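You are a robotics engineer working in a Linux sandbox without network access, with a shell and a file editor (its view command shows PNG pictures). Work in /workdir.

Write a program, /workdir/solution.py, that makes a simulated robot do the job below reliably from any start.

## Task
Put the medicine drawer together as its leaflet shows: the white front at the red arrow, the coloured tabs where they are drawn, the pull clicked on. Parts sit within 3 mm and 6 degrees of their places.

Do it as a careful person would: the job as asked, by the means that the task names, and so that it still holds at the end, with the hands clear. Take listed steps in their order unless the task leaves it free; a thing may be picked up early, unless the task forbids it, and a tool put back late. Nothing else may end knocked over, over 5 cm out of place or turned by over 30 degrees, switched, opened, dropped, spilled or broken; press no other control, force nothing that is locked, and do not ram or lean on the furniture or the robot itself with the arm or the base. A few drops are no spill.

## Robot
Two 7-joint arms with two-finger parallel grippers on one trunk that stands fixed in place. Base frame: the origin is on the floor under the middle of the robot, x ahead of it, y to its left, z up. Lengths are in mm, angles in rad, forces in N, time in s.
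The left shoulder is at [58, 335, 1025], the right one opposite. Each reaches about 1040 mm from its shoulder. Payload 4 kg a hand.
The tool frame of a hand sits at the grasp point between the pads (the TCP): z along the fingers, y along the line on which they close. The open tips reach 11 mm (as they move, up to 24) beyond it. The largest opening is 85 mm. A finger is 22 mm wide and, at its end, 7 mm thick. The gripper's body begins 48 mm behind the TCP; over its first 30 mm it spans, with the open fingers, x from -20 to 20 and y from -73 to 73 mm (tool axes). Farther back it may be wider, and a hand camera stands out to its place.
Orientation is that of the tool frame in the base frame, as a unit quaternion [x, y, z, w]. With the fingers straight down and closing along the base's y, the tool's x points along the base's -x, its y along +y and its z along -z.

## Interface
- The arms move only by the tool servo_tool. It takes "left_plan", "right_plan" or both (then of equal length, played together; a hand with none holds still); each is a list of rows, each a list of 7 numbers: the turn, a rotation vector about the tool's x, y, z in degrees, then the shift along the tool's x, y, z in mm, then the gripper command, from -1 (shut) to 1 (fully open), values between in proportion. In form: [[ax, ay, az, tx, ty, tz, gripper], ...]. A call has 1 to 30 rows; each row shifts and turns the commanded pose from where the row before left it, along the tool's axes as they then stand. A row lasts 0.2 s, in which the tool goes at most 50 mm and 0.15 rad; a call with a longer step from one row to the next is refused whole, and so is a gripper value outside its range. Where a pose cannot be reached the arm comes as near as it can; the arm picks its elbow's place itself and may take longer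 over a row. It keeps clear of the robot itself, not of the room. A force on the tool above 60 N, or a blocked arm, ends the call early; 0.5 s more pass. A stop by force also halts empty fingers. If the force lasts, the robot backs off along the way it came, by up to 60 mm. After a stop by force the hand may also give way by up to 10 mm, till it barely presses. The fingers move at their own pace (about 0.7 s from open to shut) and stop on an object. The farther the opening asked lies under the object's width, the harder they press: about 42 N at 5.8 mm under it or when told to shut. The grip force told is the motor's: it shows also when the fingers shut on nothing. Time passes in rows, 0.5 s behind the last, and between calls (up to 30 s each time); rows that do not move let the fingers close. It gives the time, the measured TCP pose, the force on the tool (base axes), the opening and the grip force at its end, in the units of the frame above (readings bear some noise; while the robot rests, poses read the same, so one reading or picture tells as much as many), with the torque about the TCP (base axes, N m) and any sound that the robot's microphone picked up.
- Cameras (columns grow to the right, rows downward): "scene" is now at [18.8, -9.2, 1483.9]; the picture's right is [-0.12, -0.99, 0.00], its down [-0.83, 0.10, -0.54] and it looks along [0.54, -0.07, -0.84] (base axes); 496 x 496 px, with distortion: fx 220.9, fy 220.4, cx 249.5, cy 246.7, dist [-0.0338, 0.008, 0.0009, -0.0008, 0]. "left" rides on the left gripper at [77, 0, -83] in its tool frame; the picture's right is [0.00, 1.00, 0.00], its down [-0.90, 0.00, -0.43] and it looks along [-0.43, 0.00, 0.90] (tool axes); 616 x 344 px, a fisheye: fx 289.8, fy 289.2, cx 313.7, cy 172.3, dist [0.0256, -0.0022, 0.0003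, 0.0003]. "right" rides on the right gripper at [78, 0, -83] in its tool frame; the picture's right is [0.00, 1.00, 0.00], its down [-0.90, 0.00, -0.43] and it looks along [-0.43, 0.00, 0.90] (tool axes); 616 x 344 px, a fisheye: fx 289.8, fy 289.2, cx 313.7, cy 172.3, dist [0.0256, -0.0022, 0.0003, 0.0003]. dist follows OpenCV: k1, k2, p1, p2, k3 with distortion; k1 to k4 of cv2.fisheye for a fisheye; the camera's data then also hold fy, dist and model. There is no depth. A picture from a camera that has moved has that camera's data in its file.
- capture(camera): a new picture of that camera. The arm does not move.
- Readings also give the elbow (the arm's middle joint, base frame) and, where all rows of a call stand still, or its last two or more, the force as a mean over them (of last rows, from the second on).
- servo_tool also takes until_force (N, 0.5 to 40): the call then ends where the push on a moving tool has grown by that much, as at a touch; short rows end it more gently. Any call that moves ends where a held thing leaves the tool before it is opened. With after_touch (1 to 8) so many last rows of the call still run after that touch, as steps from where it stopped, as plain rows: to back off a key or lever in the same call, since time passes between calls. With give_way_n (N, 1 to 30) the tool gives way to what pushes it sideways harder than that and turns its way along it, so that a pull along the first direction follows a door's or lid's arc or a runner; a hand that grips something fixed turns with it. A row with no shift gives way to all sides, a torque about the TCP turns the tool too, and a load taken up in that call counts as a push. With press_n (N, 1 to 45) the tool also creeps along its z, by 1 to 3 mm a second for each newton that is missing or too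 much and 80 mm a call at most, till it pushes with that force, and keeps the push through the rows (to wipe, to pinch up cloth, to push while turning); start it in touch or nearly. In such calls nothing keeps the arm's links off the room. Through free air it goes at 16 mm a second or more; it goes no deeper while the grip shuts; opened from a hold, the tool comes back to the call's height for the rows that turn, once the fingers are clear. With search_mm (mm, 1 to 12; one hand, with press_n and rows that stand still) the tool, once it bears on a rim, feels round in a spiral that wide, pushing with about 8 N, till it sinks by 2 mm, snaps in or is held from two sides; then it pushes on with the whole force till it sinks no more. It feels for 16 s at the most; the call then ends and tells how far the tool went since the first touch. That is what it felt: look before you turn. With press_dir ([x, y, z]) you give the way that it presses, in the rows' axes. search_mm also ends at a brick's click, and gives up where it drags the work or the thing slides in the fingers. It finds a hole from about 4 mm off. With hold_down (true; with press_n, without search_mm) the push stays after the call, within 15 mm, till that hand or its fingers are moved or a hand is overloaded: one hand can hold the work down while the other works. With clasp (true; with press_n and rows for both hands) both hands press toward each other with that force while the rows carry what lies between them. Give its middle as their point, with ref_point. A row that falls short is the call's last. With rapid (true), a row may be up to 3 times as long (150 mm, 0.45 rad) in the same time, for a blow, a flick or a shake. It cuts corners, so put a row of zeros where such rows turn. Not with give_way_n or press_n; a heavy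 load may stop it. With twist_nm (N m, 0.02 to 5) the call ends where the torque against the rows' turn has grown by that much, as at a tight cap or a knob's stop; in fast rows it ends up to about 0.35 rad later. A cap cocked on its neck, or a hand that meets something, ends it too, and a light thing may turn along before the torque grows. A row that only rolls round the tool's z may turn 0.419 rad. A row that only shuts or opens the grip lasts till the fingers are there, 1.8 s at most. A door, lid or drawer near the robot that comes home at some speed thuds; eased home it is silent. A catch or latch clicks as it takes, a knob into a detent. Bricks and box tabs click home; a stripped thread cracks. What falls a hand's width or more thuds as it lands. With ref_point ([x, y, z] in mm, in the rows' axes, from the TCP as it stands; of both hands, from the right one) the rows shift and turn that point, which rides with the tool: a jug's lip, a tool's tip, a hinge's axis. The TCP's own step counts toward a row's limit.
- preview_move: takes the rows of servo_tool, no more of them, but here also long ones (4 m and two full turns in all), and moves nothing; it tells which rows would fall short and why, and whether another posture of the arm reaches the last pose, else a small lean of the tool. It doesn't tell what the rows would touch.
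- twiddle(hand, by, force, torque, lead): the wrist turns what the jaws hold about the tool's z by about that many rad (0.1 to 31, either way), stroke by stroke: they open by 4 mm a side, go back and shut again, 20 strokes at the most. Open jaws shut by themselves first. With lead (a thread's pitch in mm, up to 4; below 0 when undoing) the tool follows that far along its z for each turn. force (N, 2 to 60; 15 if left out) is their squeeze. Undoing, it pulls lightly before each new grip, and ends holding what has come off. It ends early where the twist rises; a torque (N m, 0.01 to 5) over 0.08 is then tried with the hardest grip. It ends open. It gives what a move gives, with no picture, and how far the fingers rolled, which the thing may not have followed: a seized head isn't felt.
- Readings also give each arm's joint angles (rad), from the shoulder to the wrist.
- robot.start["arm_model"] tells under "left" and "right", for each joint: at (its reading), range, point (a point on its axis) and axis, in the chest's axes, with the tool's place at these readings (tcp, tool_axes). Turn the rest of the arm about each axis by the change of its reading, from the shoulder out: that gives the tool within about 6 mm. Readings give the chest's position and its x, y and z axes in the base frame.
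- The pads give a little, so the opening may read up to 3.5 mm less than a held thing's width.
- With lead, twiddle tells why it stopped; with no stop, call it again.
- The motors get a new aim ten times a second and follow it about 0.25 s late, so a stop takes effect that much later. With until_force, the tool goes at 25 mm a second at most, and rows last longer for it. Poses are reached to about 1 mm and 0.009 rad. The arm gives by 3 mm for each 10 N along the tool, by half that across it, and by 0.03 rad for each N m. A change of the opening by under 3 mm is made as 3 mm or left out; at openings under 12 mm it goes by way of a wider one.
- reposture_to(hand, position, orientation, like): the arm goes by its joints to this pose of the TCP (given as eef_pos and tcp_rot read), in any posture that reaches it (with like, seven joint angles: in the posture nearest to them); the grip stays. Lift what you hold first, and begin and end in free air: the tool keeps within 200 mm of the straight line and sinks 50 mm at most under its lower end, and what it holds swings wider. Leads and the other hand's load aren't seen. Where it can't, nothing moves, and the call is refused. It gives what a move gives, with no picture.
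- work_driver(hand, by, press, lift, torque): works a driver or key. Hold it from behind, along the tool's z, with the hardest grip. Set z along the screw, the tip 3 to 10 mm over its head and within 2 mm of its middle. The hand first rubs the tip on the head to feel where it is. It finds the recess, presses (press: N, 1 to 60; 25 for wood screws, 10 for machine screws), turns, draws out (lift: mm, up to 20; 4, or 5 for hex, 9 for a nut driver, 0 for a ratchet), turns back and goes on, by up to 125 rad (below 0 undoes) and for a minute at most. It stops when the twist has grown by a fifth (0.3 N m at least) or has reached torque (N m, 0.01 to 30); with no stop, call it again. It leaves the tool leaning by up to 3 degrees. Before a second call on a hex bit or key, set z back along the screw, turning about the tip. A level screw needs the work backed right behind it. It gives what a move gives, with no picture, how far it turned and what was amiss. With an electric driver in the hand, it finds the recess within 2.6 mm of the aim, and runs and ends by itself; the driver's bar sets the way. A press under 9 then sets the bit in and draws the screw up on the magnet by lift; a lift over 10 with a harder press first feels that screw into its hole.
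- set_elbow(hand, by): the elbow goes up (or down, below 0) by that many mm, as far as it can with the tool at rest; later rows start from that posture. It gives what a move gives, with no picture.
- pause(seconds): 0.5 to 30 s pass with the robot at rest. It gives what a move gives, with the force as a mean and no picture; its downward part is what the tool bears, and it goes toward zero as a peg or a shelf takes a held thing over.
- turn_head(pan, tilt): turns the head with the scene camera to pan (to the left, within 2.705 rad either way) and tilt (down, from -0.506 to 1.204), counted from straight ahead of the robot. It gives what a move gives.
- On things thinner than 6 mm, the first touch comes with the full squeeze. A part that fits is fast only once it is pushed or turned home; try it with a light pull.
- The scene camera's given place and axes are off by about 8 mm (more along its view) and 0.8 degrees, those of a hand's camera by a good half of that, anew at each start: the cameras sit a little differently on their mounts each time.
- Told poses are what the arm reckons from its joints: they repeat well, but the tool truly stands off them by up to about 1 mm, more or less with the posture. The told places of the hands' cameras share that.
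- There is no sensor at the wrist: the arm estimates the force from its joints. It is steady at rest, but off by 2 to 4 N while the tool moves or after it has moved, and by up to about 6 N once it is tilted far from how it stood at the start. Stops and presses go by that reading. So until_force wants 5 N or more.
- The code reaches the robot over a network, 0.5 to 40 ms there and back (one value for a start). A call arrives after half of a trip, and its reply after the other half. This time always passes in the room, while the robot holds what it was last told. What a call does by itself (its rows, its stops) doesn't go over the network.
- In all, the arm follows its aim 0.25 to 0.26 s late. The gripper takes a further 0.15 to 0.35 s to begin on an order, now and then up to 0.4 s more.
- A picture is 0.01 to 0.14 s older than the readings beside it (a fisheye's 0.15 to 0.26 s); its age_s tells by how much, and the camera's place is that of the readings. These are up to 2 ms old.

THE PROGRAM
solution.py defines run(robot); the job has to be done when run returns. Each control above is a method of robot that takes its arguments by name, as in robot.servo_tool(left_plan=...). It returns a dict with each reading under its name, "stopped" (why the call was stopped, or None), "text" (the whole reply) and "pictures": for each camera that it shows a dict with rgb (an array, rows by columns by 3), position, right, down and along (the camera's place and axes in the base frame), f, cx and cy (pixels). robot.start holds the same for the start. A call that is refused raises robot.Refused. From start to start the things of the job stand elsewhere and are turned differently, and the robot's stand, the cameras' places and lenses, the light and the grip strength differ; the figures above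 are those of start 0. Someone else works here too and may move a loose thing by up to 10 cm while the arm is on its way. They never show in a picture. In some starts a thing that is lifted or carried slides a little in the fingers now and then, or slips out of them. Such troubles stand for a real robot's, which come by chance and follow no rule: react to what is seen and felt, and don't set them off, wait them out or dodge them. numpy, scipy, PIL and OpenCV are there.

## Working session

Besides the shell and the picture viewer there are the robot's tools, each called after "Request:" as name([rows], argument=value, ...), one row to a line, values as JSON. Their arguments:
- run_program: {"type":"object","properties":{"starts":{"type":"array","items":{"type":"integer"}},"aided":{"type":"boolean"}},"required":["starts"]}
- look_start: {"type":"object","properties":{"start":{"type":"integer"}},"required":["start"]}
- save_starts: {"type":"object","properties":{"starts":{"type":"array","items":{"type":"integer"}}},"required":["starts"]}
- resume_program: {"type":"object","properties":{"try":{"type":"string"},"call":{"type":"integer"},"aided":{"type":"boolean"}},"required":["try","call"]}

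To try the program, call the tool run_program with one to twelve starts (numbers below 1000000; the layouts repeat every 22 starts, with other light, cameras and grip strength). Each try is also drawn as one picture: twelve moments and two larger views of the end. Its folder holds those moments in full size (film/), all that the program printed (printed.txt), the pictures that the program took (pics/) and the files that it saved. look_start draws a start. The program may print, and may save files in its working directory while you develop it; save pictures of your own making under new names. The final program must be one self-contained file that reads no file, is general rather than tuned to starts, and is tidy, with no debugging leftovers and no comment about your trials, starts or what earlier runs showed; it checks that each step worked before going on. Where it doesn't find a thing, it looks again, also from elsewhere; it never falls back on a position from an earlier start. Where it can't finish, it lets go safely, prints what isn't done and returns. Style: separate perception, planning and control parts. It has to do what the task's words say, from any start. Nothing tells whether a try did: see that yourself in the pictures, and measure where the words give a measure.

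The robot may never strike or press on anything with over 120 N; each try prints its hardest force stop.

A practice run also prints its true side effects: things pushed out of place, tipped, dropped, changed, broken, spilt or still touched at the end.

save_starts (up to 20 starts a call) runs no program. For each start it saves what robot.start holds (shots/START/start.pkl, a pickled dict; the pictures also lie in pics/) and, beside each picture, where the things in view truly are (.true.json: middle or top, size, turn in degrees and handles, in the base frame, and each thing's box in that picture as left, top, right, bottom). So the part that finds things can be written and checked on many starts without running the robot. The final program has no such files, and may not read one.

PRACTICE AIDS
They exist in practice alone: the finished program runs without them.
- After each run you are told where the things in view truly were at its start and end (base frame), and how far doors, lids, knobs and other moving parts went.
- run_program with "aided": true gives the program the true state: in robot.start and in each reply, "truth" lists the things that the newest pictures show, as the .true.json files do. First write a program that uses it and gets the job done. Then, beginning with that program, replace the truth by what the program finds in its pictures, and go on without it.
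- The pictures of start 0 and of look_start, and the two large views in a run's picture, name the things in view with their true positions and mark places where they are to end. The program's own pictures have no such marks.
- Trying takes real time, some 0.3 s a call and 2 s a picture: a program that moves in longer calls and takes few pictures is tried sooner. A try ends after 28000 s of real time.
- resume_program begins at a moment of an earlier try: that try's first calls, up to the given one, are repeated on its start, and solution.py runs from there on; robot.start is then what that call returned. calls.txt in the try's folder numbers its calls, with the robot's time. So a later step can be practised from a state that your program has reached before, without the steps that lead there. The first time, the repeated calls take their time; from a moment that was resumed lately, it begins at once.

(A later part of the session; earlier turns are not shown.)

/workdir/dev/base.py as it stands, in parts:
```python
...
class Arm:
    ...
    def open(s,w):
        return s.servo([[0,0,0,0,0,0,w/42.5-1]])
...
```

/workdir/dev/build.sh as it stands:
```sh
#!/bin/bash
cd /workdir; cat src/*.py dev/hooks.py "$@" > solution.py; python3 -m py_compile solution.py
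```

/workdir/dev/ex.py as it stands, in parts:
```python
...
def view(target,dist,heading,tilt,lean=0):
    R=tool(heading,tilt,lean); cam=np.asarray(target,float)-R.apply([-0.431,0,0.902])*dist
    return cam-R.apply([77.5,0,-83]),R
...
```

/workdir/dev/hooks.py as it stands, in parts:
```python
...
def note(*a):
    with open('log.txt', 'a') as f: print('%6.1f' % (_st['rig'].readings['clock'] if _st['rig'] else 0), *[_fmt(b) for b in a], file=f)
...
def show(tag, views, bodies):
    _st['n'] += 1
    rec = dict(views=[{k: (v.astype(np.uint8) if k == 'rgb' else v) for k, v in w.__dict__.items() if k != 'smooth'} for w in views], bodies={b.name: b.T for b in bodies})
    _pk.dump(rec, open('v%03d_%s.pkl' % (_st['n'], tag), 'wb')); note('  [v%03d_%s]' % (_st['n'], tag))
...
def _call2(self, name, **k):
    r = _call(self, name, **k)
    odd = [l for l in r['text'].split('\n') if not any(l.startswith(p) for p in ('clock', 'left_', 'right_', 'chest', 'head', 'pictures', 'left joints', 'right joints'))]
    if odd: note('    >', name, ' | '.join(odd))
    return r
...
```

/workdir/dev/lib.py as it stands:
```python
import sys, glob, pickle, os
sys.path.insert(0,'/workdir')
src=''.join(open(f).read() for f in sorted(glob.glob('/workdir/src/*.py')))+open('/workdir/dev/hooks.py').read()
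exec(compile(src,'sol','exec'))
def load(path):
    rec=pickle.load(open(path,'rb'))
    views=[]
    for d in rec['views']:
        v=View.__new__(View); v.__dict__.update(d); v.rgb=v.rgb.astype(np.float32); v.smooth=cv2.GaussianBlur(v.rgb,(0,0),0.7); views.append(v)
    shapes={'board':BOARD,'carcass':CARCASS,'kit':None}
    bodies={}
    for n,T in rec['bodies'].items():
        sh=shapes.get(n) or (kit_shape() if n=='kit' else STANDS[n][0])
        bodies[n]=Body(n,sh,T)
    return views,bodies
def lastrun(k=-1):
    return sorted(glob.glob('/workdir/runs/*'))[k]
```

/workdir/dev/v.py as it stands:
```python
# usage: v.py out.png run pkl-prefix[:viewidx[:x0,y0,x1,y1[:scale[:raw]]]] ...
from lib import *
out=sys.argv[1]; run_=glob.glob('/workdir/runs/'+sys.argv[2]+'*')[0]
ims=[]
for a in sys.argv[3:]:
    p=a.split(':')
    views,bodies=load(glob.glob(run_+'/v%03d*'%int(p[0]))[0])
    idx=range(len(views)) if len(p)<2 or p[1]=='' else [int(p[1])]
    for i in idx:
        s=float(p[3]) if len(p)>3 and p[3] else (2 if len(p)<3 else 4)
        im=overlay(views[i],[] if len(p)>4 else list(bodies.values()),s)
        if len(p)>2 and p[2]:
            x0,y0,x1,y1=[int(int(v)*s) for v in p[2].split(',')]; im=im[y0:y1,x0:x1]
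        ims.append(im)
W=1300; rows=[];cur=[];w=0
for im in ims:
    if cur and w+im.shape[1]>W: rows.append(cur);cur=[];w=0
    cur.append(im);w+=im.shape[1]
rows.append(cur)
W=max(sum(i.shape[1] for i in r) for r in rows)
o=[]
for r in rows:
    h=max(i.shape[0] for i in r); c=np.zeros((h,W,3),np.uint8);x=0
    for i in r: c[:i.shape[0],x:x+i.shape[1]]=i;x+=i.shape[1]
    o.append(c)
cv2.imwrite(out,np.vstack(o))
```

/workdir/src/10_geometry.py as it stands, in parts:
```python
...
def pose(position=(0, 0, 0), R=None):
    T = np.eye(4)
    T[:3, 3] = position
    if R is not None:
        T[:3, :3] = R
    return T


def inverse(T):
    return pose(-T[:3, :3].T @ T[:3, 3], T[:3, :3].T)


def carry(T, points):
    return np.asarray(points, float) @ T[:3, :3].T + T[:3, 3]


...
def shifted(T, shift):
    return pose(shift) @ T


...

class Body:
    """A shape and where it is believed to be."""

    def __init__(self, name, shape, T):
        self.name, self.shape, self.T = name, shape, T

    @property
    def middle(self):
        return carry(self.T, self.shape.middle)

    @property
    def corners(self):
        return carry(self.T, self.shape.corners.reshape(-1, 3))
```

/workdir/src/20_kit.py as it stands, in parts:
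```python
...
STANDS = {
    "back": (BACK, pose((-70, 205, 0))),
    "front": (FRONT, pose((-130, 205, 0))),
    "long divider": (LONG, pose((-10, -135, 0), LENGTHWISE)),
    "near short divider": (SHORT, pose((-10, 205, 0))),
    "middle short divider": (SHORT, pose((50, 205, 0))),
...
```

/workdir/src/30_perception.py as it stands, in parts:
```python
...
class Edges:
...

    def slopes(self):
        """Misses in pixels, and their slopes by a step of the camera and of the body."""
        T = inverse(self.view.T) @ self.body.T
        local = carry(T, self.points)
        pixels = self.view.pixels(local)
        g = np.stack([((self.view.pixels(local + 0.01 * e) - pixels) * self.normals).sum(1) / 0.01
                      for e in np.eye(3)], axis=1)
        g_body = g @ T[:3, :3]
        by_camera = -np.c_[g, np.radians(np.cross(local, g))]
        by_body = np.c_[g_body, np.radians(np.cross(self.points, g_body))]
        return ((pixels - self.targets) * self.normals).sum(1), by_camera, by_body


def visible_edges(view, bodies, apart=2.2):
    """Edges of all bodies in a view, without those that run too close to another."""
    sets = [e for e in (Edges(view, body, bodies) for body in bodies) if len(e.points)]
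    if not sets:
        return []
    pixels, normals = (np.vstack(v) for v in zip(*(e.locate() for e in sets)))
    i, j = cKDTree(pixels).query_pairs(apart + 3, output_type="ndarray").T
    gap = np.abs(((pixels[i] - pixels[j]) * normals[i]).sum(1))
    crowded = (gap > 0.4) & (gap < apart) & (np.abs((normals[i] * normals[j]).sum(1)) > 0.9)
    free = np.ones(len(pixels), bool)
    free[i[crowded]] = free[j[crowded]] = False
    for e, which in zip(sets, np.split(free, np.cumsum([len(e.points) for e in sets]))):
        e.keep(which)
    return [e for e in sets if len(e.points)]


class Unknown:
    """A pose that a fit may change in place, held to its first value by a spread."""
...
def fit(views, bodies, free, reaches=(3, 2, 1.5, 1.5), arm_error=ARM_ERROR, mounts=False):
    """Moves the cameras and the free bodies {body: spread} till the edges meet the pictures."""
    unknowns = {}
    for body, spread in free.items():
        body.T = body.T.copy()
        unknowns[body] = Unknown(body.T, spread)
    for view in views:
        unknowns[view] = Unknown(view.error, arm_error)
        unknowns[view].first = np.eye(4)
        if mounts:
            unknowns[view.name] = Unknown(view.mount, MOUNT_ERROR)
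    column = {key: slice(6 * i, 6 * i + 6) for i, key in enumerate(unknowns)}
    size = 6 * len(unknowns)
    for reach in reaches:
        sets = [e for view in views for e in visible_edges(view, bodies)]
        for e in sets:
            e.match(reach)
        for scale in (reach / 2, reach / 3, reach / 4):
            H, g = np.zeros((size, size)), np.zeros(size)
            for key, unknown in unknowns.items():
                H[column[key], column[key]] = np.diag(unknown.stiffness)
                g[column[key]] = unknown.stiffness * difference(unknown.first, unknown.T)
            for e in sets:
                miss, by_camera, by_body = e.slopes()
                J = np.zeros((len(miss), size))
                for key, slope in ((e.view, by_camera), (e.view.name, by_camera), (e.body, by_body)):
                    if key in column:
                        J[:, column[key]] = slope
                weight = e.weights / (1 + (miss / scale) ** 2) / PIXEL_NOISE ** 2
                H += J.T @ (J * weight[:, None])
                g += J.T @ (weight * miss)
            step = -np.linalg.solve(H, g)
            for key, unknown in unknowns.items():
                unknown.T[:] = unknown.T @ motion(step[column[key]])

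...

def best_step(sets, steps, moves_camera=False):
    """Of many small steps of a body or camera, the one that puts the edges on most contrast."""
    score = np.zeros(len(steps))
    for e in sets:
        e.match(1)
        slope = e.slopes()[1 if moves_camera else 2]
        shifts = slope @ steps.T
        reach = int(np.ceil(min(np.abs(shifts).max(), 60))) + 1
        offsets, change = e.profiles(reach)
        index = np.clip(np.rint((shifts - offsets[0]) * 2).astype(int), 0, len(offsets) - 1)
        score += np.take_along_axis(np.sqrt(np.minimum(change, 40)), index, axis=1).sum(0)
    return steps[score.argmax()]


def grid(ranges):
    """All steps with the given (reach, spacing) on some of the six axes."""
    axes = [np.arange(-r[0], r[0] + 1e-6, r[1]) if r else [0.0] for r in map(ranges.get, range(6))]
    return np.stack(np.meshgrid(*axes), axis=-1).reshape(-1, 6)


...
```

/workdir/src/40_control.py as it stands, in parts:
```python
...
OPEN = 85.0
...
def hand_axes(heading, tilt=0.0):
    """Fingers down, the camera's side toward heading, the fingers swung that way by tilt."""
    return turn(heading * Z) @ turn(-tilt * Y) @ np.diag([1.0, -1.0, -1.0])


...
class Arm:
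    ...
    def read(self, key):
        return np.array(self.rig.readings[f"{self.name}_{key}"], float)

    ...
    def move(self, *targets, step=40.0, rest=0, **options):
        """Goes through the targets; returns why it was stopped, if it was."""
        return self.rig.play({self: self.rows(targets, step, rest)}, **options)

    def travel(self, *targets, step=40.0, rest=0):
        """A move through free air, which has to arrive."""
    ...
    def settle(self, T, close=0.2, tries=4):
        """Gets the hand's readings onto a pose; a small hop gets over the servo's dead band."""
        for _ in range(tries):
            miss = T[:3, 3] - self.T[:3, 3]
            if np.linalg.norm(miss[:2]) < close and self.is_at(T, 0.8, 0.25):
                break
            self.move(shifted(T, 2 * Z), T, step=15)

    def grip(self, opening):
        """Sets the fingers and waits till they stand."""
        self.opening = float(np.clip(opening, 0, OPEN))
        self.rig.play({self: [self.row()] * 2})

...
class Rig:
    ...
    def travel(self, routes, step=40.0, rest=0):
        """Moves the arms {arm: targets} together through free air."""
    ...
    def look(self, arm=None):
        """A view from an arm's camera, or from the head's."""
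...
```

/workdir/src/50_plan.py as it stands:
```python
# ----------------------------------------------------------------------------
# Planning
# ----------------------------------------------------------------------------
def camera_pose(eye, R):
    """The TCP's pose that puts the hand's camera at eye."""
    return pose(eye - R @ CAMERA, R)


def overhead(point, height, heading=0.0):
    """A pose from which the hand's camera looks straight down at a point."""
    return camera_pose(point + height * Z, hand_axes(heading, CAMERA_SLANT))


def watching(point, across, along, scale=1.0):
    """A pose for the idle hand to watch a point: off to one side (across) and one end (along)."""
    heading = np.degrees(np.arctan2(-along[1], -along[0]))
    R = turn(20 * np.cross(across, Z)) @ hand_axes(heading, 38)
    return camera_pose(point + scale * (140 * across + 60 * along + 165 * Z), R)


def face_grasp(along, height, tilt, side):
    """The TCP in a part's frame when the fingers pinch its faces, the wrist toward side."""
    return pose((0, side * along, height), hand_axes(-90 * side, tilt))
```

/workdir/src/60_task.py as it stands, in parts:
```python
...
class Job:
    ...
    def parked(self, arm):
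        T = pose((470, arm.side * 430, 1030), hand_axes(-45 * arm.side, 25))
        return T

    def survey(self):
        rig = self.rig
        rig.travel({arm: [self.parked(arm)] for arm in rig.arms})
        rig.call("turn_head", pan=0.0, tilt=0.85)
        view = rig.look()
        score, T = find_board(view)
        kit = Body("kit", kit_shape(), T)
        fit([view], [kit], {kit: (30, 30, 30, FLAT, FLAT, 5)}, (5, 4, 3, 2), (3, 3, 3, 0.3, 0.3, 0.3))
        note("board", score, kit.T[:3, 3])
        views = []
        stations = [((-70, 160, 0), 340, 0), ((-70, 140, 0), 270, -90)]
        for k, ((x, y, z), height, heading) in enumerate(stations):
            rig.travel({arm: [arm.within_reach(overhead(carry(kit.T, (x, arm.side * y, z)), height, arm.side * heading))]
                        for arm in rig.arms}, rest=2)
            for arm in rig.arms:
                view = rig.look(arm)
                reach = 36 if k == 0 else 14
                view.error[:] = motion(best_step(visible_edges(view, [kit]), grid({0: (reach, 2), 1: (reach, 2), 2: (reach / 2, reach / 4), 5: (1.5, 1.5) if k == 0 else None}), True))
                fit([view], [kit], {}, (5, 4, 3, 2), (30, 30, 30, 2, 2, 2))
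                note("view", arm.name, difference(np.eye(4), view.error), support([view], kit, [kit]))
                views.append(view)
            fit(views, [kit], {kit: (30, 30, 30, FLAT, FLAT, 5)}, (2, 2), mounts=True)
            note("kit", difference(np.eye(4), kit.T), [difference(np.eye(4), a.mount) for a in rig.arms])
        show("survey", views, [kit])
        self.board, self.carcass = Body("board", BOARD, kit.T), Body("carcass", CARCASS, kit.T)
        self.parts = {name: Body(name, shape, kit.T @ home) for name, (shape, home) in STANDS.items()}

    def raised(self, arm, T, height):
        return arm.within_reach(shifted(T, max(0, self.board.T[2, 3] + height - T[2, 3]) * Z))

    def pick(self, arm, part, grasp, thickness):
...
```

Request:
run_program(starts=[0])

```text
start 0: the program ran to its end; ended at 239 s after 219 calls; force stops 0; side effects: none; picture: runs/010_start0/film.png
truly, at the start (base frame, mm): drawer front middle [560.0, 225.0, 786.0], turned -90.0 degrees; drawer back middle [620.0, 225.0, 776.0], turned 90.0 degrees; long divider middle [680.0, -115.0, 774.0], turned 0.0 degrees; short divider middle [680.0, 225.0, 774.0], turned -90.0 degrees; red index tab middle [680.0, -180.0, 775.0], turned -90.0 degrees; short divider middle [800.0, 225.0, 774.0], turned -90.0 degrees; yellow index tab middle [740.0, -180.0, 775.0], turned -90.0 degrees; short divider middle [740.0, 225.0, 774.0], turned -90.0 degrees; blue index tab middle [800.0, -180.0, 775.0], turned -90.0 degrees; name plate middle [670.0, -248.0, 769.0], turned -90.0 degrees; teal pull middle [580.0, -205.0, 779.0], turned -90.0 degrees; plaster pack middle [565.0, 420.0, 748.0], turned -87.0 degrees; gauze pack middle [640.0, 415.0, 748.0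], turned -94.0 degrees; ointment pack middle [715.0, 420.0, 748.0], turned -88.0 degrees
truly, at the end (base frame, mm): drawer front middle [590.0, 18.0, 791.0], turned -90.0 degrees; drawer back middle [790.0, 18.0, 781.0], turned 90.0 degrees; long divider middle [690.0, 18.0, 779.0], turned 0.0 degrees; short divider middle [740.0, 18.0, 779.0], turned -90.0 degrees; red index tab middle [680.0, -180.0, 775.0], turned -90.0 degrees; short divider middle [640.0, 18.0, 779.0], turned -90.0 degrees; yellow index tab middle [740.0, -180.0, 775.0], turned -90.0 degrees; short divider middle [690.0, 18.0, 779.0], turned -90.0 degrees; blue index tab middle [800.0, -180.0, 775.0], turned -90.0 degrees; name plate middle [670.0, -248.0, 769.0], turned -90.0 degrees; teal pull middle [579.0, -205.0, 778.0], turned -90.0 degrees; medicine drawer carcass middle [690.0, 18.0, 778.0], turned -90.0 degrees; drawer parts board middle [680.0, 20.0, 760.0], turned -90.0 degrees; medicine drawer leaflet middle [964.0, 188.0, 873.0], turned -88.0 degrees; gauze pack middle [640.0, 415.0, 748.0], turned -94.0 degrees; plaster pack middle [565.0, 420.0, 748.0], turned -87.0 degrees
```

```bash
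cd /workdir && sed -i "s/'left joints', 'right joints'))\]/'left joints', 'right joints', 'capture taken'))]/" dev/hooks.py && grep -v 'capture taken' runs/010_start0/log.txt | cut -c1-260
```

```text
   9.4 board 0.71 [695.76 24.99 746.93]
  13.5 view left [-10.79 -4.56 6.55 -0.30 -0.32 0.20] 0.84
  13.5 view right [-8.20 2.31 1.68 -0.37 -0.01 -0.13] 0.83
  13.5 kit [694.61 15.86 750.96 0.00 -0.00 0.11] [[-1.48 -3.05 2.46 -0.27 -0.29 0.06] [1.11 3.01 -2.29 -0.33 -0.01 -0.23]]
  19.5 view left [-8.51 0.52 0.02 0.18 0.10 0.09] 0.85
  19.5 view right [0.15 8.34 -0.72 -0.15 -0.14 0.01] 0.81
  19.5 kit [690.25 19.97 750.75 0.00 -0.00 0.14] [[-5.51 1.35 2.66 -0.21 -0.26 0.08] [-2.91 7.36 -2.47 -0.40 -0.08 -0.27]]
  19.5   [v001_survey]
  23.5   [v002_pick]
  23.5 pick back 0.96 [-0.18 0.15 0.04 -0.01 -0.08 0.23] [0.43 0.33 -0.01]
  29.8 gripped None 8.20 42.00 [0.30 -1.70 0.80] [-1.18 0.06 -0.21 -0.46 0.25 -0.15] 579.87
  30.9 lifted None 8.20 [0.70 -2.40 0.60]
  36.0 measure back [0.83 0.91] [0.41 1.39 -3.12 2.46 -0.33 0.18] [[0.50 0.54 -0.45 0.08 -0.12 -0.07] [-0.51 -0.94 0.40 -0.21 -0.01 0.05]]
  36.0   [v003_hover]
  36.0 miss [1.64 2.85 -0.24 2.62 -0.44 0.19]
  40.7 settled [0.25 0.25 -0.23 -0.17 -0.33 0.24] 732.89
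  40.7 measure back [0.72 0.94] [-1.00 0.62 -0.74 0.04 0.32 0.11] [[0.69 1.60 1.29 0.16 -0.02 -0.13] [-0.52 -1.53 0.69 -0.39 -0.01 -0.13]]
  40.7   [v004_hover]
  40.7 miss [-0.75 0.87 -0.97 -0.13 -0.01 0.35]
  45.2 settled [0.35 -0.62 0.11 -0.31 -0.33 0.05] 733.09
  45.2 measure back [0.79 0.93] [0.26 0.33 0.34 -0.22 0.15 0.11] [[0.81 1.81 -0.64 0.11 -0.12 -0.10] [-0.63 -1.60 0.69 -0.37 -0.00 -0.13]]
  45.2   [v005_hover]
  45.2 miss [0.61 -0.29 0.45 -0.53 -0.18 0.17]
  49.4 settled [-0.32 -0.59 -0.56 0.16 0.21 -0.12] 732.82
  52.1 down None [-0.36 -0.20 0.07 -0.35 0.21 0.24] [-0.30 -1.90 4.30] [0.27 0.23 -0.06]
  54.8   [v006_done]
  54.8 seated [0.14 -0.89 0.58 -0.07 -0.17 -0.03] 0.67
  58.6   [v007_pick]
  58.6 pick front 1.00 [-0.21 0.77 0.03 0.03 -0.21 0.29] [0.56 -0.28 -0.25]
  62.7 gripped None 8.20 41.50 [1.40 -0.10 -0.40] [-0.08 0.09 0.44 0.08 -0.06 0.15] 502.49
  63.8 lifted None 8.20 [0.70 -1.70 0.60]
  68.8 measure front [0.82 1.00] [0.35 0.37 0.90 -0.39 0.00 0.28] [[-0.59 1.88 -1.12 0.42 0.13 -0.19] [-0.46 -0.25 0.10 -0.16 -0.18 0.03]]
  68.8   [v008_hover]
  68.8 miss [0.81 1.05 3.15 -0.38 0.09 0.54]
  73.0 settled [0.34 0.34 -0.15 0.21 0.06 0.05] 573.48
  73.0 measure front [0.94 0.98] [-0.37 -0.18 -0.62 -0.01 -0.18 -0.01] [[-0.09 1.40 -0.86 0.29 0.16 -0.14] [-0.53 -0.17 -0.07 -0.18 -0.15 0.06]]
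  73.0   [v009_hover]
  73.0 miss [-0.03 0.16 -0.77 0.20 -0.11 0.04]
  73.0 settled [-0.03 0.16 -0.77 0.20 -0.11 0.04] 574.87
  76.1 down None [0.20 -0.49 -0.27 -0.15 -0.15 -0.12] [-1.50 1.20 6.40] [0.25 0.17 0.23]
  79.2   [v010_done]
  79.2 seated [0.08 0.12 0.78 -0.07 0.23 -0.24] 0.92
  84.2   [v011_pick]
  84.2 pick long divider 0.96 [1.01 -0.17 -0.02 0.01 0.77 0.07] [0.09 -1.83 -0.03]
  89.2 gripped None 4.10 38.10 [-0.20 -1.30 -0.30] [-0.17 0.08 -0.42 0.08 0.07 0.28] 553.17
  90.3 lifted None 4.10 [0.70 -1.80 -1.60]
  94.4 measure long divider [0.63 0.63] [2.25 -2.29 1.12 0.30 0.06 -0.05] [[-3.05 1.50 0.04 0.49 0.19 -0.02] [-1.93 -0.12 0.01 -0.12 0.07 0.07]]
  94.4   [v012_hover]
  94.4 miss [1.74 -2.69 3.33 0.59 0.19 -0.10]
  98.9 settled [-0.55 0.39 -0.35 0.23 0.25 -0.35] 627.51
  98.9 measure long divider [0.85 0.85] [-0.16 3.56 0.88 0.96 -0.25 -0.07] [[-2.75 0.84 -0.12 0.24 0.22 -0.03] [-1.35 -0.12 0.93 -0.15 0.08 0.07]]
  98.9   [v013_hover]
  98.9 miss [-0.69 3.95 0.54 1.19 -0.00 -0.42]
 103.2 settled [-0.75 -0.06 -0.28 0.02 0.24 0.11] 626.21
 103.2 measure long divider [0.88 0.78] [0.14 0.81 0.94 1.48 -0.16 0.08] [[-2.65 0.47 0.08 0.13 0.22 -0.03] [-1.47 -0.06 1.07 -0.13 0.12 0.07]]
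 103.2   [v014_hover]
 103.2 miss [-0.61 0.75 0.66 1.51 0.08 0.19]
 107.6 settled [-0.10 -0.61 0.29 -0.27 -0.03 -0.25] 619.84
 110.7     > servo_tool stopped in row 2 (right hand): the force on the tool changed by as much as was asked; the commanded pose now lies on the row's line, as far along as the tool got
 110.7 down stopped in row 2 (right hand): the force on the tool changed by as much as was asked; the commanded pose now lies on the row's line, as far along as the tool got [0.72 -0.59 2.02 0.20 -0.22 -0.08] [-0.80 -2.10 0.70] [0.27 -0.10 0.27]
 111.8 measure long divider [0.85 0.91] [-0.25 0.75 -0.51 0.56 0.03 -0.02] [[-2.58 0.40 0.25 0.08 0.23 0.01] [-1.35 -0.08 1.10 -0.13 0.08 0.05]]
 111.8   [v015_hover]
 111.8 miss [-0.32 1.54 0.89 0.40 0.39 -0.13]
 116.1 settled [0.88 -0.36 0.18 0.28 -0.20 -0.11] 617.79
 116.1 measure long divider [0.61 0.87] [0.11 -3.32 -4.08 -4.67 -0.09 0.13] [[-2.61 0.54 0.20 0.08 0.19 -0.00] [-1.32 -0.03 1.16 -0.12 0.09 0.07]]
 116.1   [v016_hover]
 116.1 miss [1.00 -3.66 -3.92 -4.38 -0.29 0.02]
 118.5 settled [-0.14 0.05 -0.10 -0.13 0.18 0.02] 639.98
 118.5 measure long divider [0.80 0.85] [0.17 0.13 0.53 0.16 -0.00 -0.13] [[-2.65 0.80 -0.34 0.12 0.22 0.02] [-1.38 -0.03 1.07 -0.11 0.08 0.06]]
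 118.5   [v017_hover]
 118.5 miss [0.03 0.19 0.42 0.03 0.18 -0.11]
 122.8 settled [-0.77 0.59 -0.04 0.14 0.06 -0.08] 638.97
 125.5 down None [0.52 -0.30 2.06 0.48 -0.05 -0.06] [0.00 -1.70 4.80] [0.11 0.34 0.24]
 126.7 measure long divider [0.78 0.81] [-0.21 -0.04 -1.02 -0.09 0.23 -0.05] [[-2.87 0.50 0.14 0.09 0.24 0.04] [-1.11 0.44 1.48 0.01 0.04 0.01]]
 126.7   [v018_hover]
 126.7 miss [0.20 1.22 -3.72 -0.54 0.16 0.36]
 130.9 settled [-0.73 0.73 0.30 -0.09 0.16 -0.22] 638.93
 130.9 measure long divider [0.79 0.91] [-0.24 0.02 -0.67 0.31 -0.03 -0.01] [[-2.41 0.14 1.07 0.10 0.27 0.02] [-1.15 0.42 1.59 0.00 0.04 0.03]]
 130.9   [v019_hover]
 130.9 miss [-0.97 0.75 -0.37 0.22 0.12 -0.23]
 133.7 settled [-0.23 -0.06 0.24 -0.11 0.08 0.13] 637.70
 133.7 measure long divider [0.77 0.84] [0.52 0.22 1.43 0.18 -0.03 -0.14] [[-3.01 0.29 0.10 0.08 0.25 0.00] [-1.13 0.43 1.59 0.01 0.04 0.03]]
 133.7   [v020_hover]
 133.7 miss [0.28 0.16 1.66 0.07 0.05 -0.01]
 138.0 settled [0.08 -0.14 0.46 0.07 0.05 -0.01] 636.35
 141.1     > servo_tool stopped in row 2 (right hand): the force on the tool changed by as much as was asked; the commanded pose now lies on the row's line, as far along as the tool got
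 141.1 down stopped in row 2 (right hand): the force on the tool changed by as much as was asked; the commanded pose now lies on the row's line, as far along as the tool got [-0.02 -0.10 1.90 0.54 0.05 -0.02] [0.60 -0.70 2.10] [0.07 0.40 0.21]
 143.9   [v021_done]
 143.9 seated [0.09 0.22 1.12 -0.37 0.70 0.46] 0.55
 149.3   [v022_pick]
 149.3 pick near short divider 1.00 [-0.06 1.88 -0.01 -0.00 0.11 0.07] [0.36 -1.00 0.84]
 155.4 gripped None 4.10 38.10 [0.20 -1.60 1.80] [-0.00 0.03 0.22 -0.24 0.23 -0.18] 629.42
 156.5 lifted None 4.10 [-0.40 -1.30 -0.60]
 161.6 measure near short divider [0.86 1.00] [0.52 1.41 0.48 -0.24 -0.02 0.05] [[-0.08 2.23 -0.58 0.13 -0.07 -0.01] [-0.67 -3.29 -0.12 -0.40 0.07 0.24]]
 161.6   [v023_hover]
 161.6 miss [0.68 1.55 3.32 -0.22 -0.07 0.01]
 165.8 settled [-0.80 -0.08 -0.03 -0.14 0.36 0.05] 692.85
 165.8 measure near short divider [0.88 0.95] [0.15 0.35 -0.25 0.14 -0.31 -0.05] [[-0.16 2.07 -0.36 0.13 -0.06 0.02] [-0.73 -2.96 0.07 -0.36 0.10 0.27]]
 165.8   [v024_hover]
 165.8 miss [-0.65 0.27 -0.28 -0.00 0.05 -0.00]
 169.9 settled [-0.73 -0.26 -0.22 0.07 0.13 -0.03] 694.06
 169.9 measure near short divider [0.92 0.95] [0.26 -0.52 -0.41 0.07 -0.21 0.05] [[0.09 1.54 -0.85 0.04 -0.08 0.01] [-0.54 -2.91 -0.04 -0.35 0.03 0.28]]
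 169.9   [v025_hover]
 169.9 miss [-0.48 -0.78 -0.63 0.14 -0.08 0.02]
 174.1 settled [0.33 0.11 0.57 0.14 -0.08 0.02] 695.00
 176.8 down None [0.49 -0.26 0.59 -0.27 -0.19 -0.03] [-0.80 0.90 6.10] [0.45 0.19 -0.02]
 179.7   [v026_done]
 179.7 seated [0.20 -0.08 1.02 -0.43 -0.60 0.10] 0.57
 183.4   [v027_pick]
 183.4 pick middle short divider 1.00 [0.20 2.11 -0.00 -0.01 0.01 -0.07] [0.07 -1.92 0.73]
 189.5 gripped None 4.10 38.00 [-0.30 -1.60 0.00] [0.18 -0.41 0.65 -0.22 -0.01 0.18] 686.21
 190.6 lifted None 4.10 [2.30 -0.40 1.20]
 195.4 measure middle short divider [0.89 0.94] [0.60 1.59 0.78 -0.37 0.03 0.14] [[-0.51 2.86 -0.22 0.26 0.05 0.05] [-0.44 -2.43 1.24 -0.26 0.02 0.30]]
 195.4   [v028_hover]
 195.4 miss [0.32 1.82 3.63 -0.37 -0.12 0.05]
 199.6 settled [-0.44 -0.38 -0.27 -0.37 -0.05 -0.31] 650.28
 199.6 measure middle short divider [0.88 0.91] [0.04 -0.08 0.25 0.11 -0.04 -0.13] [[-0.20 2.33 -0.20 0.23 0.09 0.02] [-1.01 -2.75 0.33 -0.22 0.10 0.34]]
 199.6   [v029_hover]
 199.6 miss [-0.41 -0.46 -0.01 -0.27 -0.09 -0.43]
 203.8 settled [0.99 -0.20 -0.68 0.25 -0.12 0.08] 649.81
 206.5 down None [0.07 -0.35 1.28 -0.27 0.20 -0.01] [0.90 -0.40 6.60] [0.20 0.11 -0.05]
 209.6   [v030_done]
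 209.6 seated [0.27 -0.10 0.31 -0.02 -0.37 0.07] 0.60
 213.2   [v031_pick]
 213.2 pick far short divider 1.00 [0.22 2.00 0.01 -0.01 -0.25 -0.07] [0.22 -1.83 1.67]
 219.2 gripped None 4.10 37.70 [0.30 -0.30 0.80] [-0.56 -0.02 -1.00 0.20 0.26 0.03] 729.26
 220.2 lifted None 4.10 [1.10 -1.50 -0.10]
 225.1 measure far short divider [0.91 0.94] [0.63 0.16 -1.64 0.22 0.04 0.06] [[-0.51 2.43 -0.19 0.19 0.04 0.11] [-0.56 -2.75 -0.26 -0.08 -0.16 0.44]]
 225.1   [v032_hover]
 225.1 miss [1.70 0.05 1.62 0.04 -0.37 0.33]
 229.2 settled [-0.59 -0.57 -0.43 0.12 -0.29 0.31] 613.41
 229.2 measure far short divider [0.94 0.90] [0.14 0.32 0.18 -0.17 0.11 -0.00] [[-1.01 2.18 -0.53 0.13 0.06 0.08] [-0.65 -2.80 -0.27 -0.09 -0.17 0.52]]
 229.2   [v033_hover]
 229.2 miss [-0.45 -0.25 -0.25 -0.05 -0.18 0.31]
 233.4 settled [0.08 -0.16 0.25 -0.05 0.20 -0.26] 613.09
 236.1 down None [1.02 -0.45 0.96 -0.05 -0.53 0.21] [-0.70 1.30 6.50] [-0.36 0.15 -0.03]
 239.0   [v034_done]
 239.0 seated [0.27 -0.07 0.36 0.27 -0.37 0.25] 0.78
```

View /workdir/runs/010_start0/film.png

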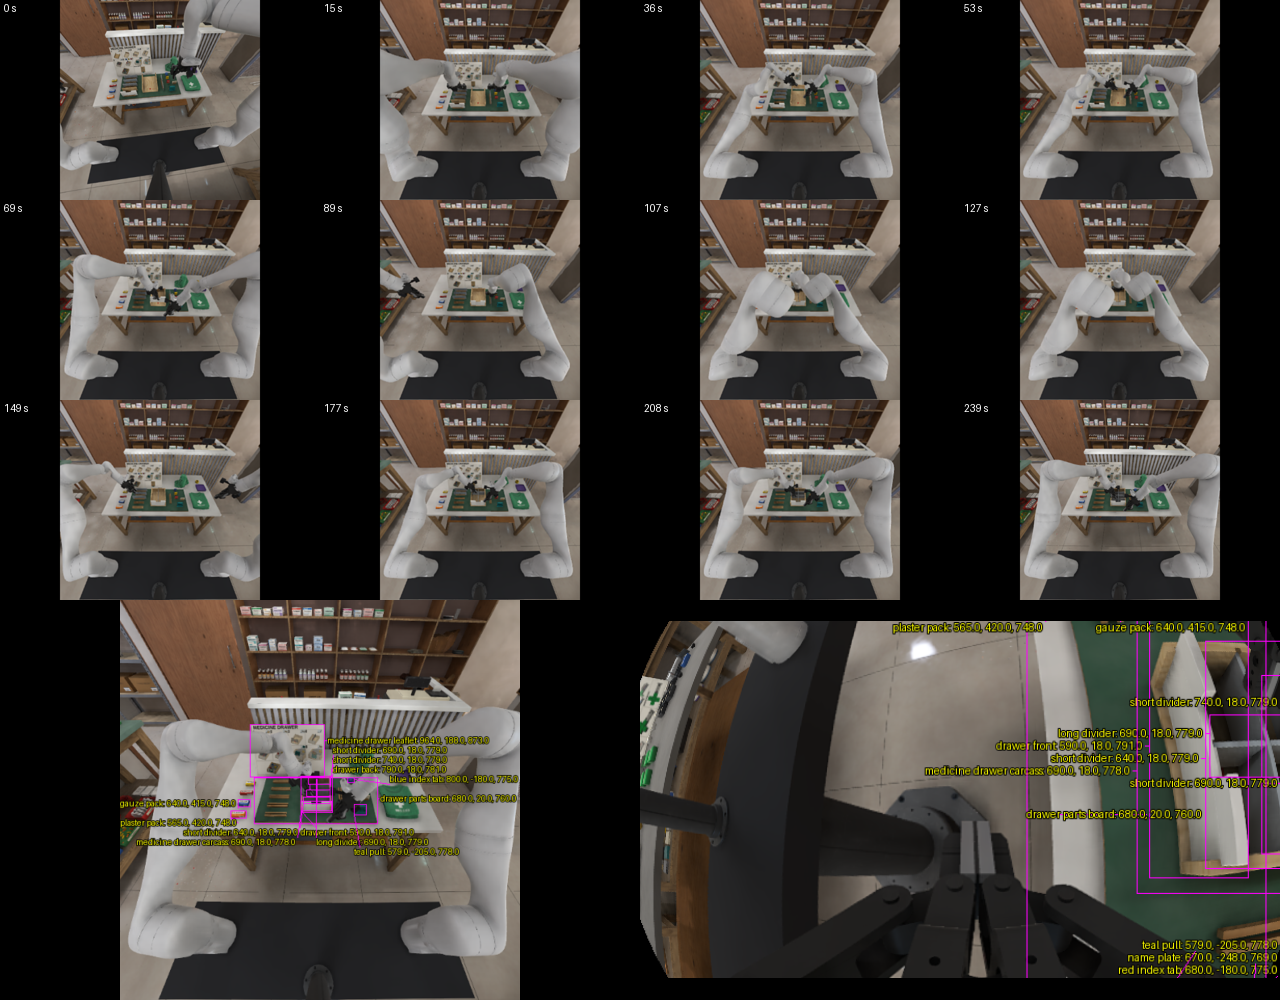

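```bash
cd /workdir/dev && python3 v.py ../pics/a.png 010 5 && python3 v.py ../pics/b.png 010 16
```

```text
(no output)
```

View /workdir/pics/a.png

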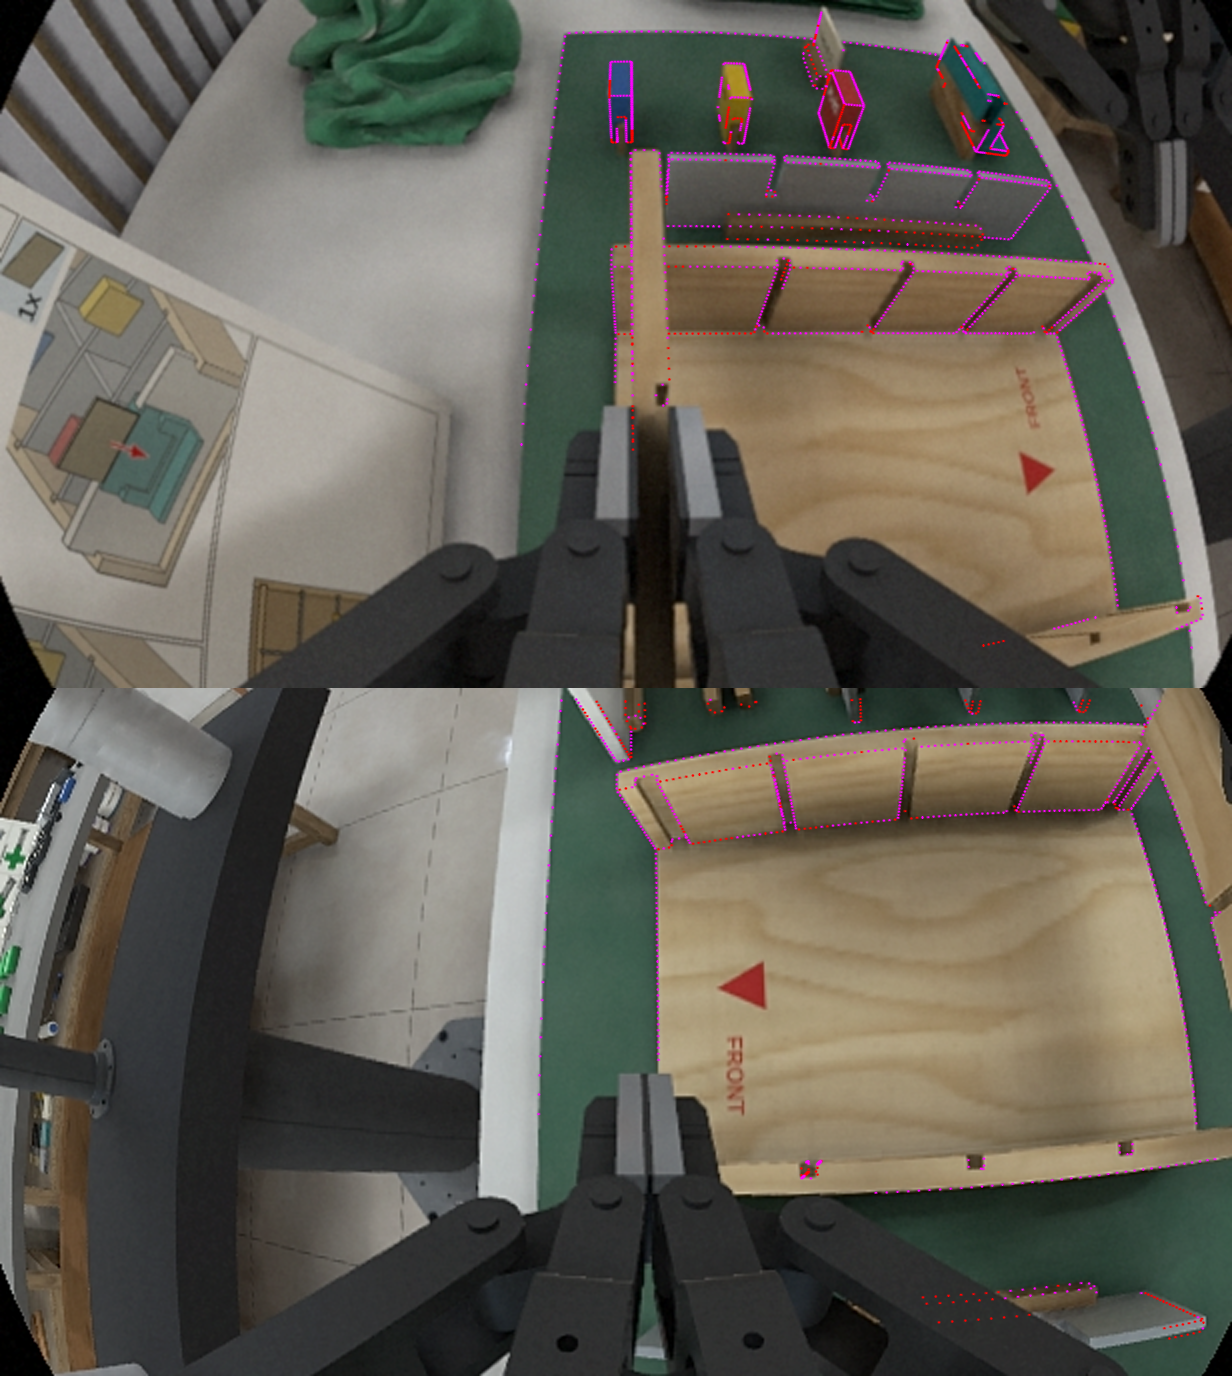

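View /workdir/pics/b.png

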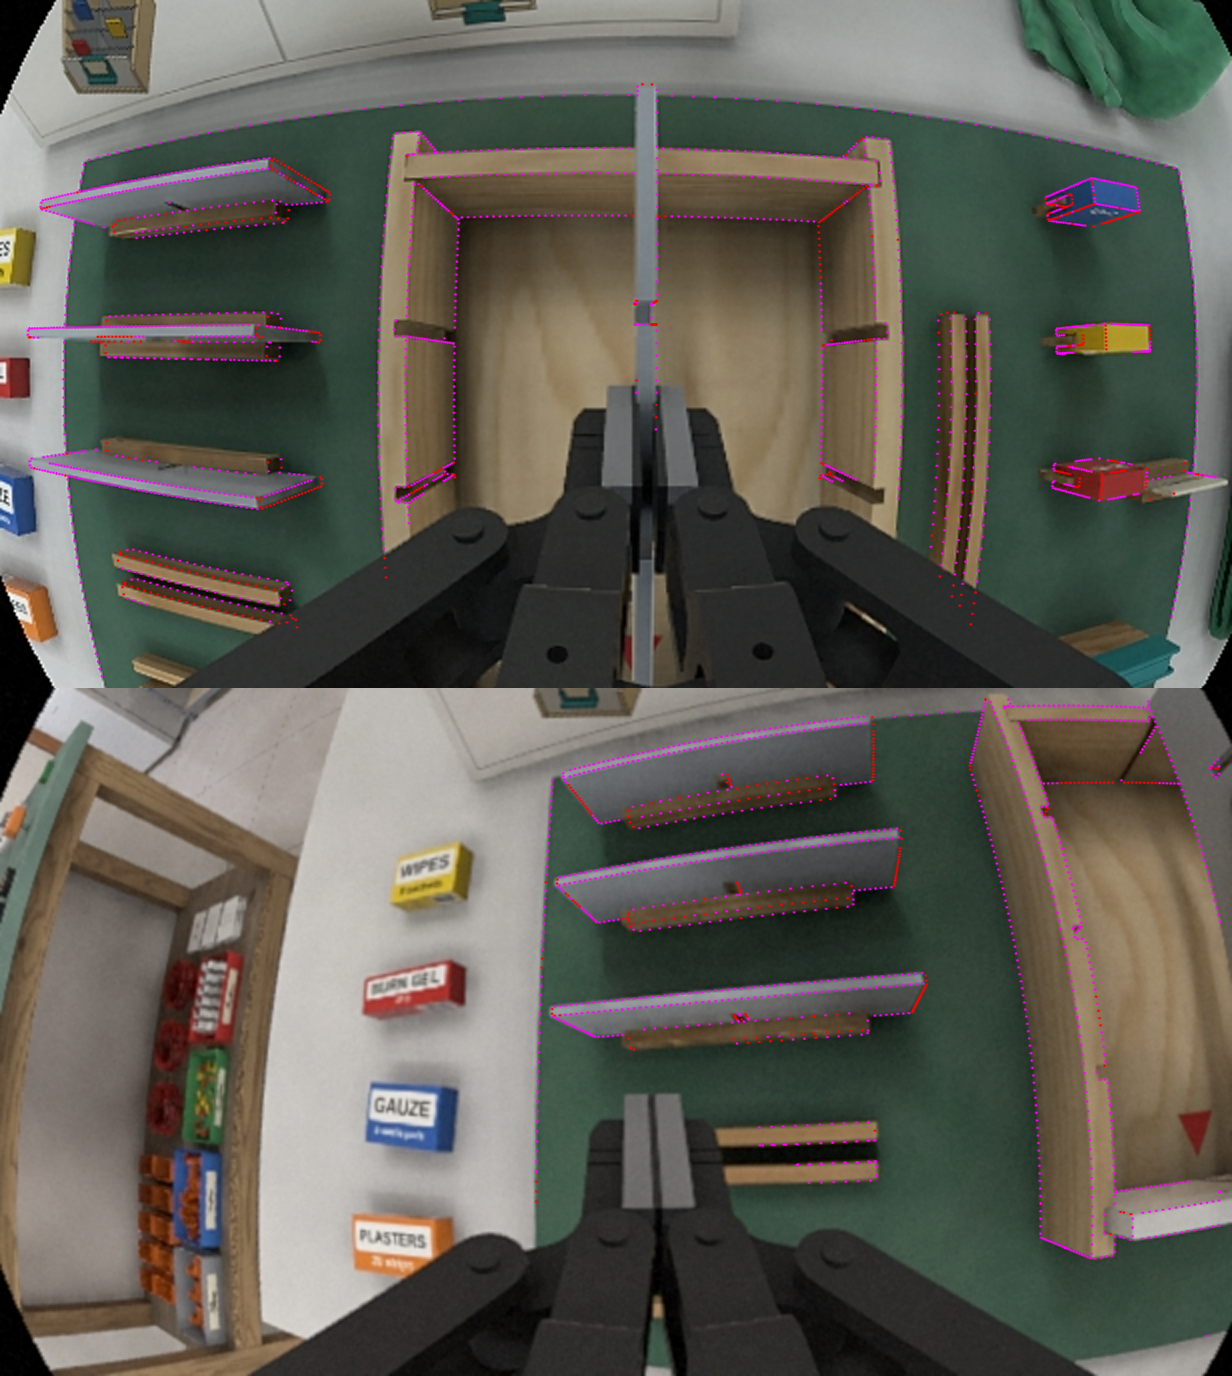

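```bash
cd /workdir && python3 - <<'EOF'
import re
p='src/10_geometry.py'; s=open(p).read()
s=s[:s.index('class Body:')]+'''class Body:
    """A shape and where it is believed to be; it moves along with its base."""

    def __init__(self, name, shape, local, base=None):
        self.name, self.shape = name, shape
        self.put(local, base)

    def put(self, local, base=None):
        self.local, self.base = local.copy(), base

    @property
    def T(self):
        return self.base.T @ self.local if self.base else self.local

    @property
    def chain(self):
        """The body itself and all that it rests on."""
        return [self] + (self.base.chain if self.base else [])

    @property
    def middle(self):
        return carry(self.T, self.shape.middle)

    @property
    def corners(self):
        return carry(self.T, self.shape.corners.reshape(-1, 3))


'''
open(p,'w').write(s)
p='src/30_perception.py'; s=open(p).read()
a=s.index('    def slopes(self):'); b=s.index('def visible_edges')
s=s[:a]+'''    def slopes(self):
        """Misses in pixels, and their slopes by a step of the view, the body or one of its bases."""
        local = carry(inverse(self.view.T) @ self.body.T, self.points)
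        pixels = self.view.pixels(local)
        g = np.stack([((self.view.pixels(local + 0.01 * e) - pixels) * self.normals).sum(1) / 0.01
                      for e in np.eye(3)], axis=1)
        slopes = {self.view: -np.c_[g, np.radians(np.cross(local, g))]}
        slopes[self.view.name] = slopes[self.view]
        for body in self.body.chain:
            T = inverse(body.T) @ self.view.T
            along = g @ T[:3, :3].T
            slopes[body] = np.c_[along, np.radians(np.cross(carry(T, local), along))]
        return ((pixels - self.targets) * self.normals).sum(1), slopes


'''+s[b:]
s=s.replace('''    unknowns = {}
    for body, spread in free.items():
        body.T = body.T.copy()
        unknowns[body] = Unknown(body.T, spread)
''','''    unknowns = {body: Unknown(body.local, spread) for body, spread in free.items()}
''')
s=s.replace('''                miss, by_camera, by_body = e.slopes()
''','''                miss, slopes = e.slopes()
''').replace('''                for key, slope in ((e.view, by_camera), (e.view.name, by_camera), (e.body, by_body)):
''','''                for key, slope in slopes.items():
''')
s=s.replace('''def best_step(sets, steps, moves_camera=False):
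    """Of many small steps of a body or camera, the one that puts the edges on most contrast."""''','''def best_step(sets, mover, steps):
    """Of many small steps of a body or view, the one that puts the edges on most contrast."""''')
s=s.replace('''        slope = e.slopes()[1 if moves_camera else 2]
        shifts = slope @ steps.T
''','''        slope = e.slopes()[1].get(mover)
        if slope is None:
            continue
        shifts = slope @ steps.T
''')
open(p,'w').write(s)
p='src/50_plan.py'; s=open(p).read()
s=s.replace('np.cross(across, Z)','np.cross(Z, across)')
open(p,'w').write(s)
p='src/60_task.py'; s=open(p).read()
s=s.replace('''best_step(visible_edges(view, [kit]), grid({0: (reach, 2), 1: (reach, 2), 2: (reach / 2, reach / 4), 5: (1.5, 1.5) if k == 0 else None}), True))''','''best_step(visible_edges(view, [kit]), view, grid({0: (reach, 2), 1: (reach, 2), 2: (reach / 2, reach / 4), 5: (1.5, 1.5) if k == 0 else None})))''')
s=s.replace('''Body(name, shape, kit.T @ home)''','''Body(name, shape, home, self.board)''')
open(p,'w').write(s)
EOF
cat > dev/explore7.py <<'EOF'

def run(robot):
  try:
    job = Job(robot); job.survey(); rig = job.rig; P = job.parts; L, R = rig.left, rig.right
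    def present(part, grasp, thickness):
        job.pick(R, part, grasp, thickness)
        T0 = R.T
        R.travel(job.raised(R, R.T, 200))
        point = np.array([560, -20, 960.])
        L.opening = OPEN
        # the left camera looks along -y, slightly down
        eye = point + np.array([0, 135, 35.])
        cam = camera_pose(eye, hand_axes(-90, 88))
        for k, (hd, tl) in enumerate([(90, 25), (45, 25), (0, 25), (-45, 25), (-90, 0), (0, 70)]):
            Rr = hand_axes(hd, tl)
            T = pose(point - Rr @ (25 * Z), Rr)
            if k == 0:
                rig.travel({L: [pose((560, 330, 1000), hand_axes(-90, 60))], R: [T]})
                L.travel(cam, rest=2)
            try: R.travel(T, rest=2)
            except Trouble as e: note(e)
            part.put(R.T @ inverse(grasp))
            show(part.name.replace(' ', '_'), [rig.look(L), rig.look(R)], job.bodies)
        rig.travel({L: [job.parked(L)], R: [job.raised(R, T0, 200), shifted(T0, 20 * Z)]})
        R.settle(T0); R.move(shifted(T0, -14 * Z), until_force=6); R.grip(thickness + 15); R.travel(shifted(T0, 60 * Z))
        part.put(STANDS[part.name][1], job.board)
    present(P['red tab'], face_grasp(0, 46, 0, -1), 11)
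    present(P['name plate'], face_grasp(0, 49, 0, -1), 2)
    present(P['pull'], face_grasp(0, 54, 0, -1), 15)
  except Exception: note(_tb.format_exc()[-300:]); print(_tb.format_exc()[-900:])
EOF
dev/build.sh dev/explore7.py
```

```text
(no output)
```

Request:
run_program(starts=[0])

```text
start 0: the program ran to its end; ended at 157 s after 118 calls; force stops 0; side effects: none; picture: runs/011_start0/film.png
truly, at the start (base frame, mm): drawer front middle [560.0, 225.0, 786.0], turned -90.0 degrees; drawer back middle [620.0, 225.0, 776.0], turned 90.0 degrees; long divider middle [680.0, -115.0, 774.0], turned 0.0 degrees; short divider middle [680.0, 225.0, 774.0], turned -90.0 degrees; red index tab middle [680.0, -180.0, 775.0], turned -90.0 degrees; short divider middle [800.0, 225.0, 774.0], turned -90.0 degrees; yellow index tab middle [740.0, -180.0, 775.0], turned -90.0 degrees; short divider middle [740.0, 225.0, 774.0], turned -90.0 degrees; blue index tab middle [800.0, -180.0, 775.0], turned -90.0 degrees; name plate middle [670.0, -248.0, 769.0], turned -90.0 degrees; teal pull middle [580.0, -205.0, 779.0], turned -90.0 degrees; plaster pack middle [565.0, 420.0, 748.0], turned -87.0 degrees; gauze pack middle [640.0, 415.0, 748.0], turned -94.0 degrees; ointment pack middle [715.0, 420.0, 748.0], turned -88.0 degrees
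truly, at the end (base frame, mm): drawer front middle [560.0, 225.0, 786.0], turned -90.0 degrees; drawer back middle [620.0, 225.0, 776.0], turned 90.0 degrees; long divider middle [680.0, -115.0, 774.0], turned 0.0 degrees; short divider middle [680.0, 225.0, 774.0], turned -90.0 degrees; red index tab middle [680.0, -179.0, 775.0], turned -90.0 degrees; short divider middle [800.0, 225.0, 774.0], turned -90.0 degrees; yellow index tab middle [740.0, -180.0, 775.0], turned -90.0 degrees; short divider middle [740.0, 225.0, 774.0], turned -90.0 degrees; blue index tab middle [800.0, -180.0, 775.0], turned -90.0 degrees; name plate middle [671.0, -247.0, 769.0], turned -90.0 degrees; teal pull middle [580.0, -204.0, 779.0], turned -90.0 degrees; folded green t-shirt middle [661.0, -425.0, 771.0], turned -89.0 degrees; folded green t-shirt middle [660.0, -434.0, 750.0], turned -91.0 degrees; medicine drawer carcass middle [690.0, 20.0, 778.0], turned -90.0 degrees; drawer parts board middle [680.0, 20.0, 760.0], turned -90.0 degrees; plaster pack middle [565.0, 420.0, 748.0], turned -87.0 degrees
```

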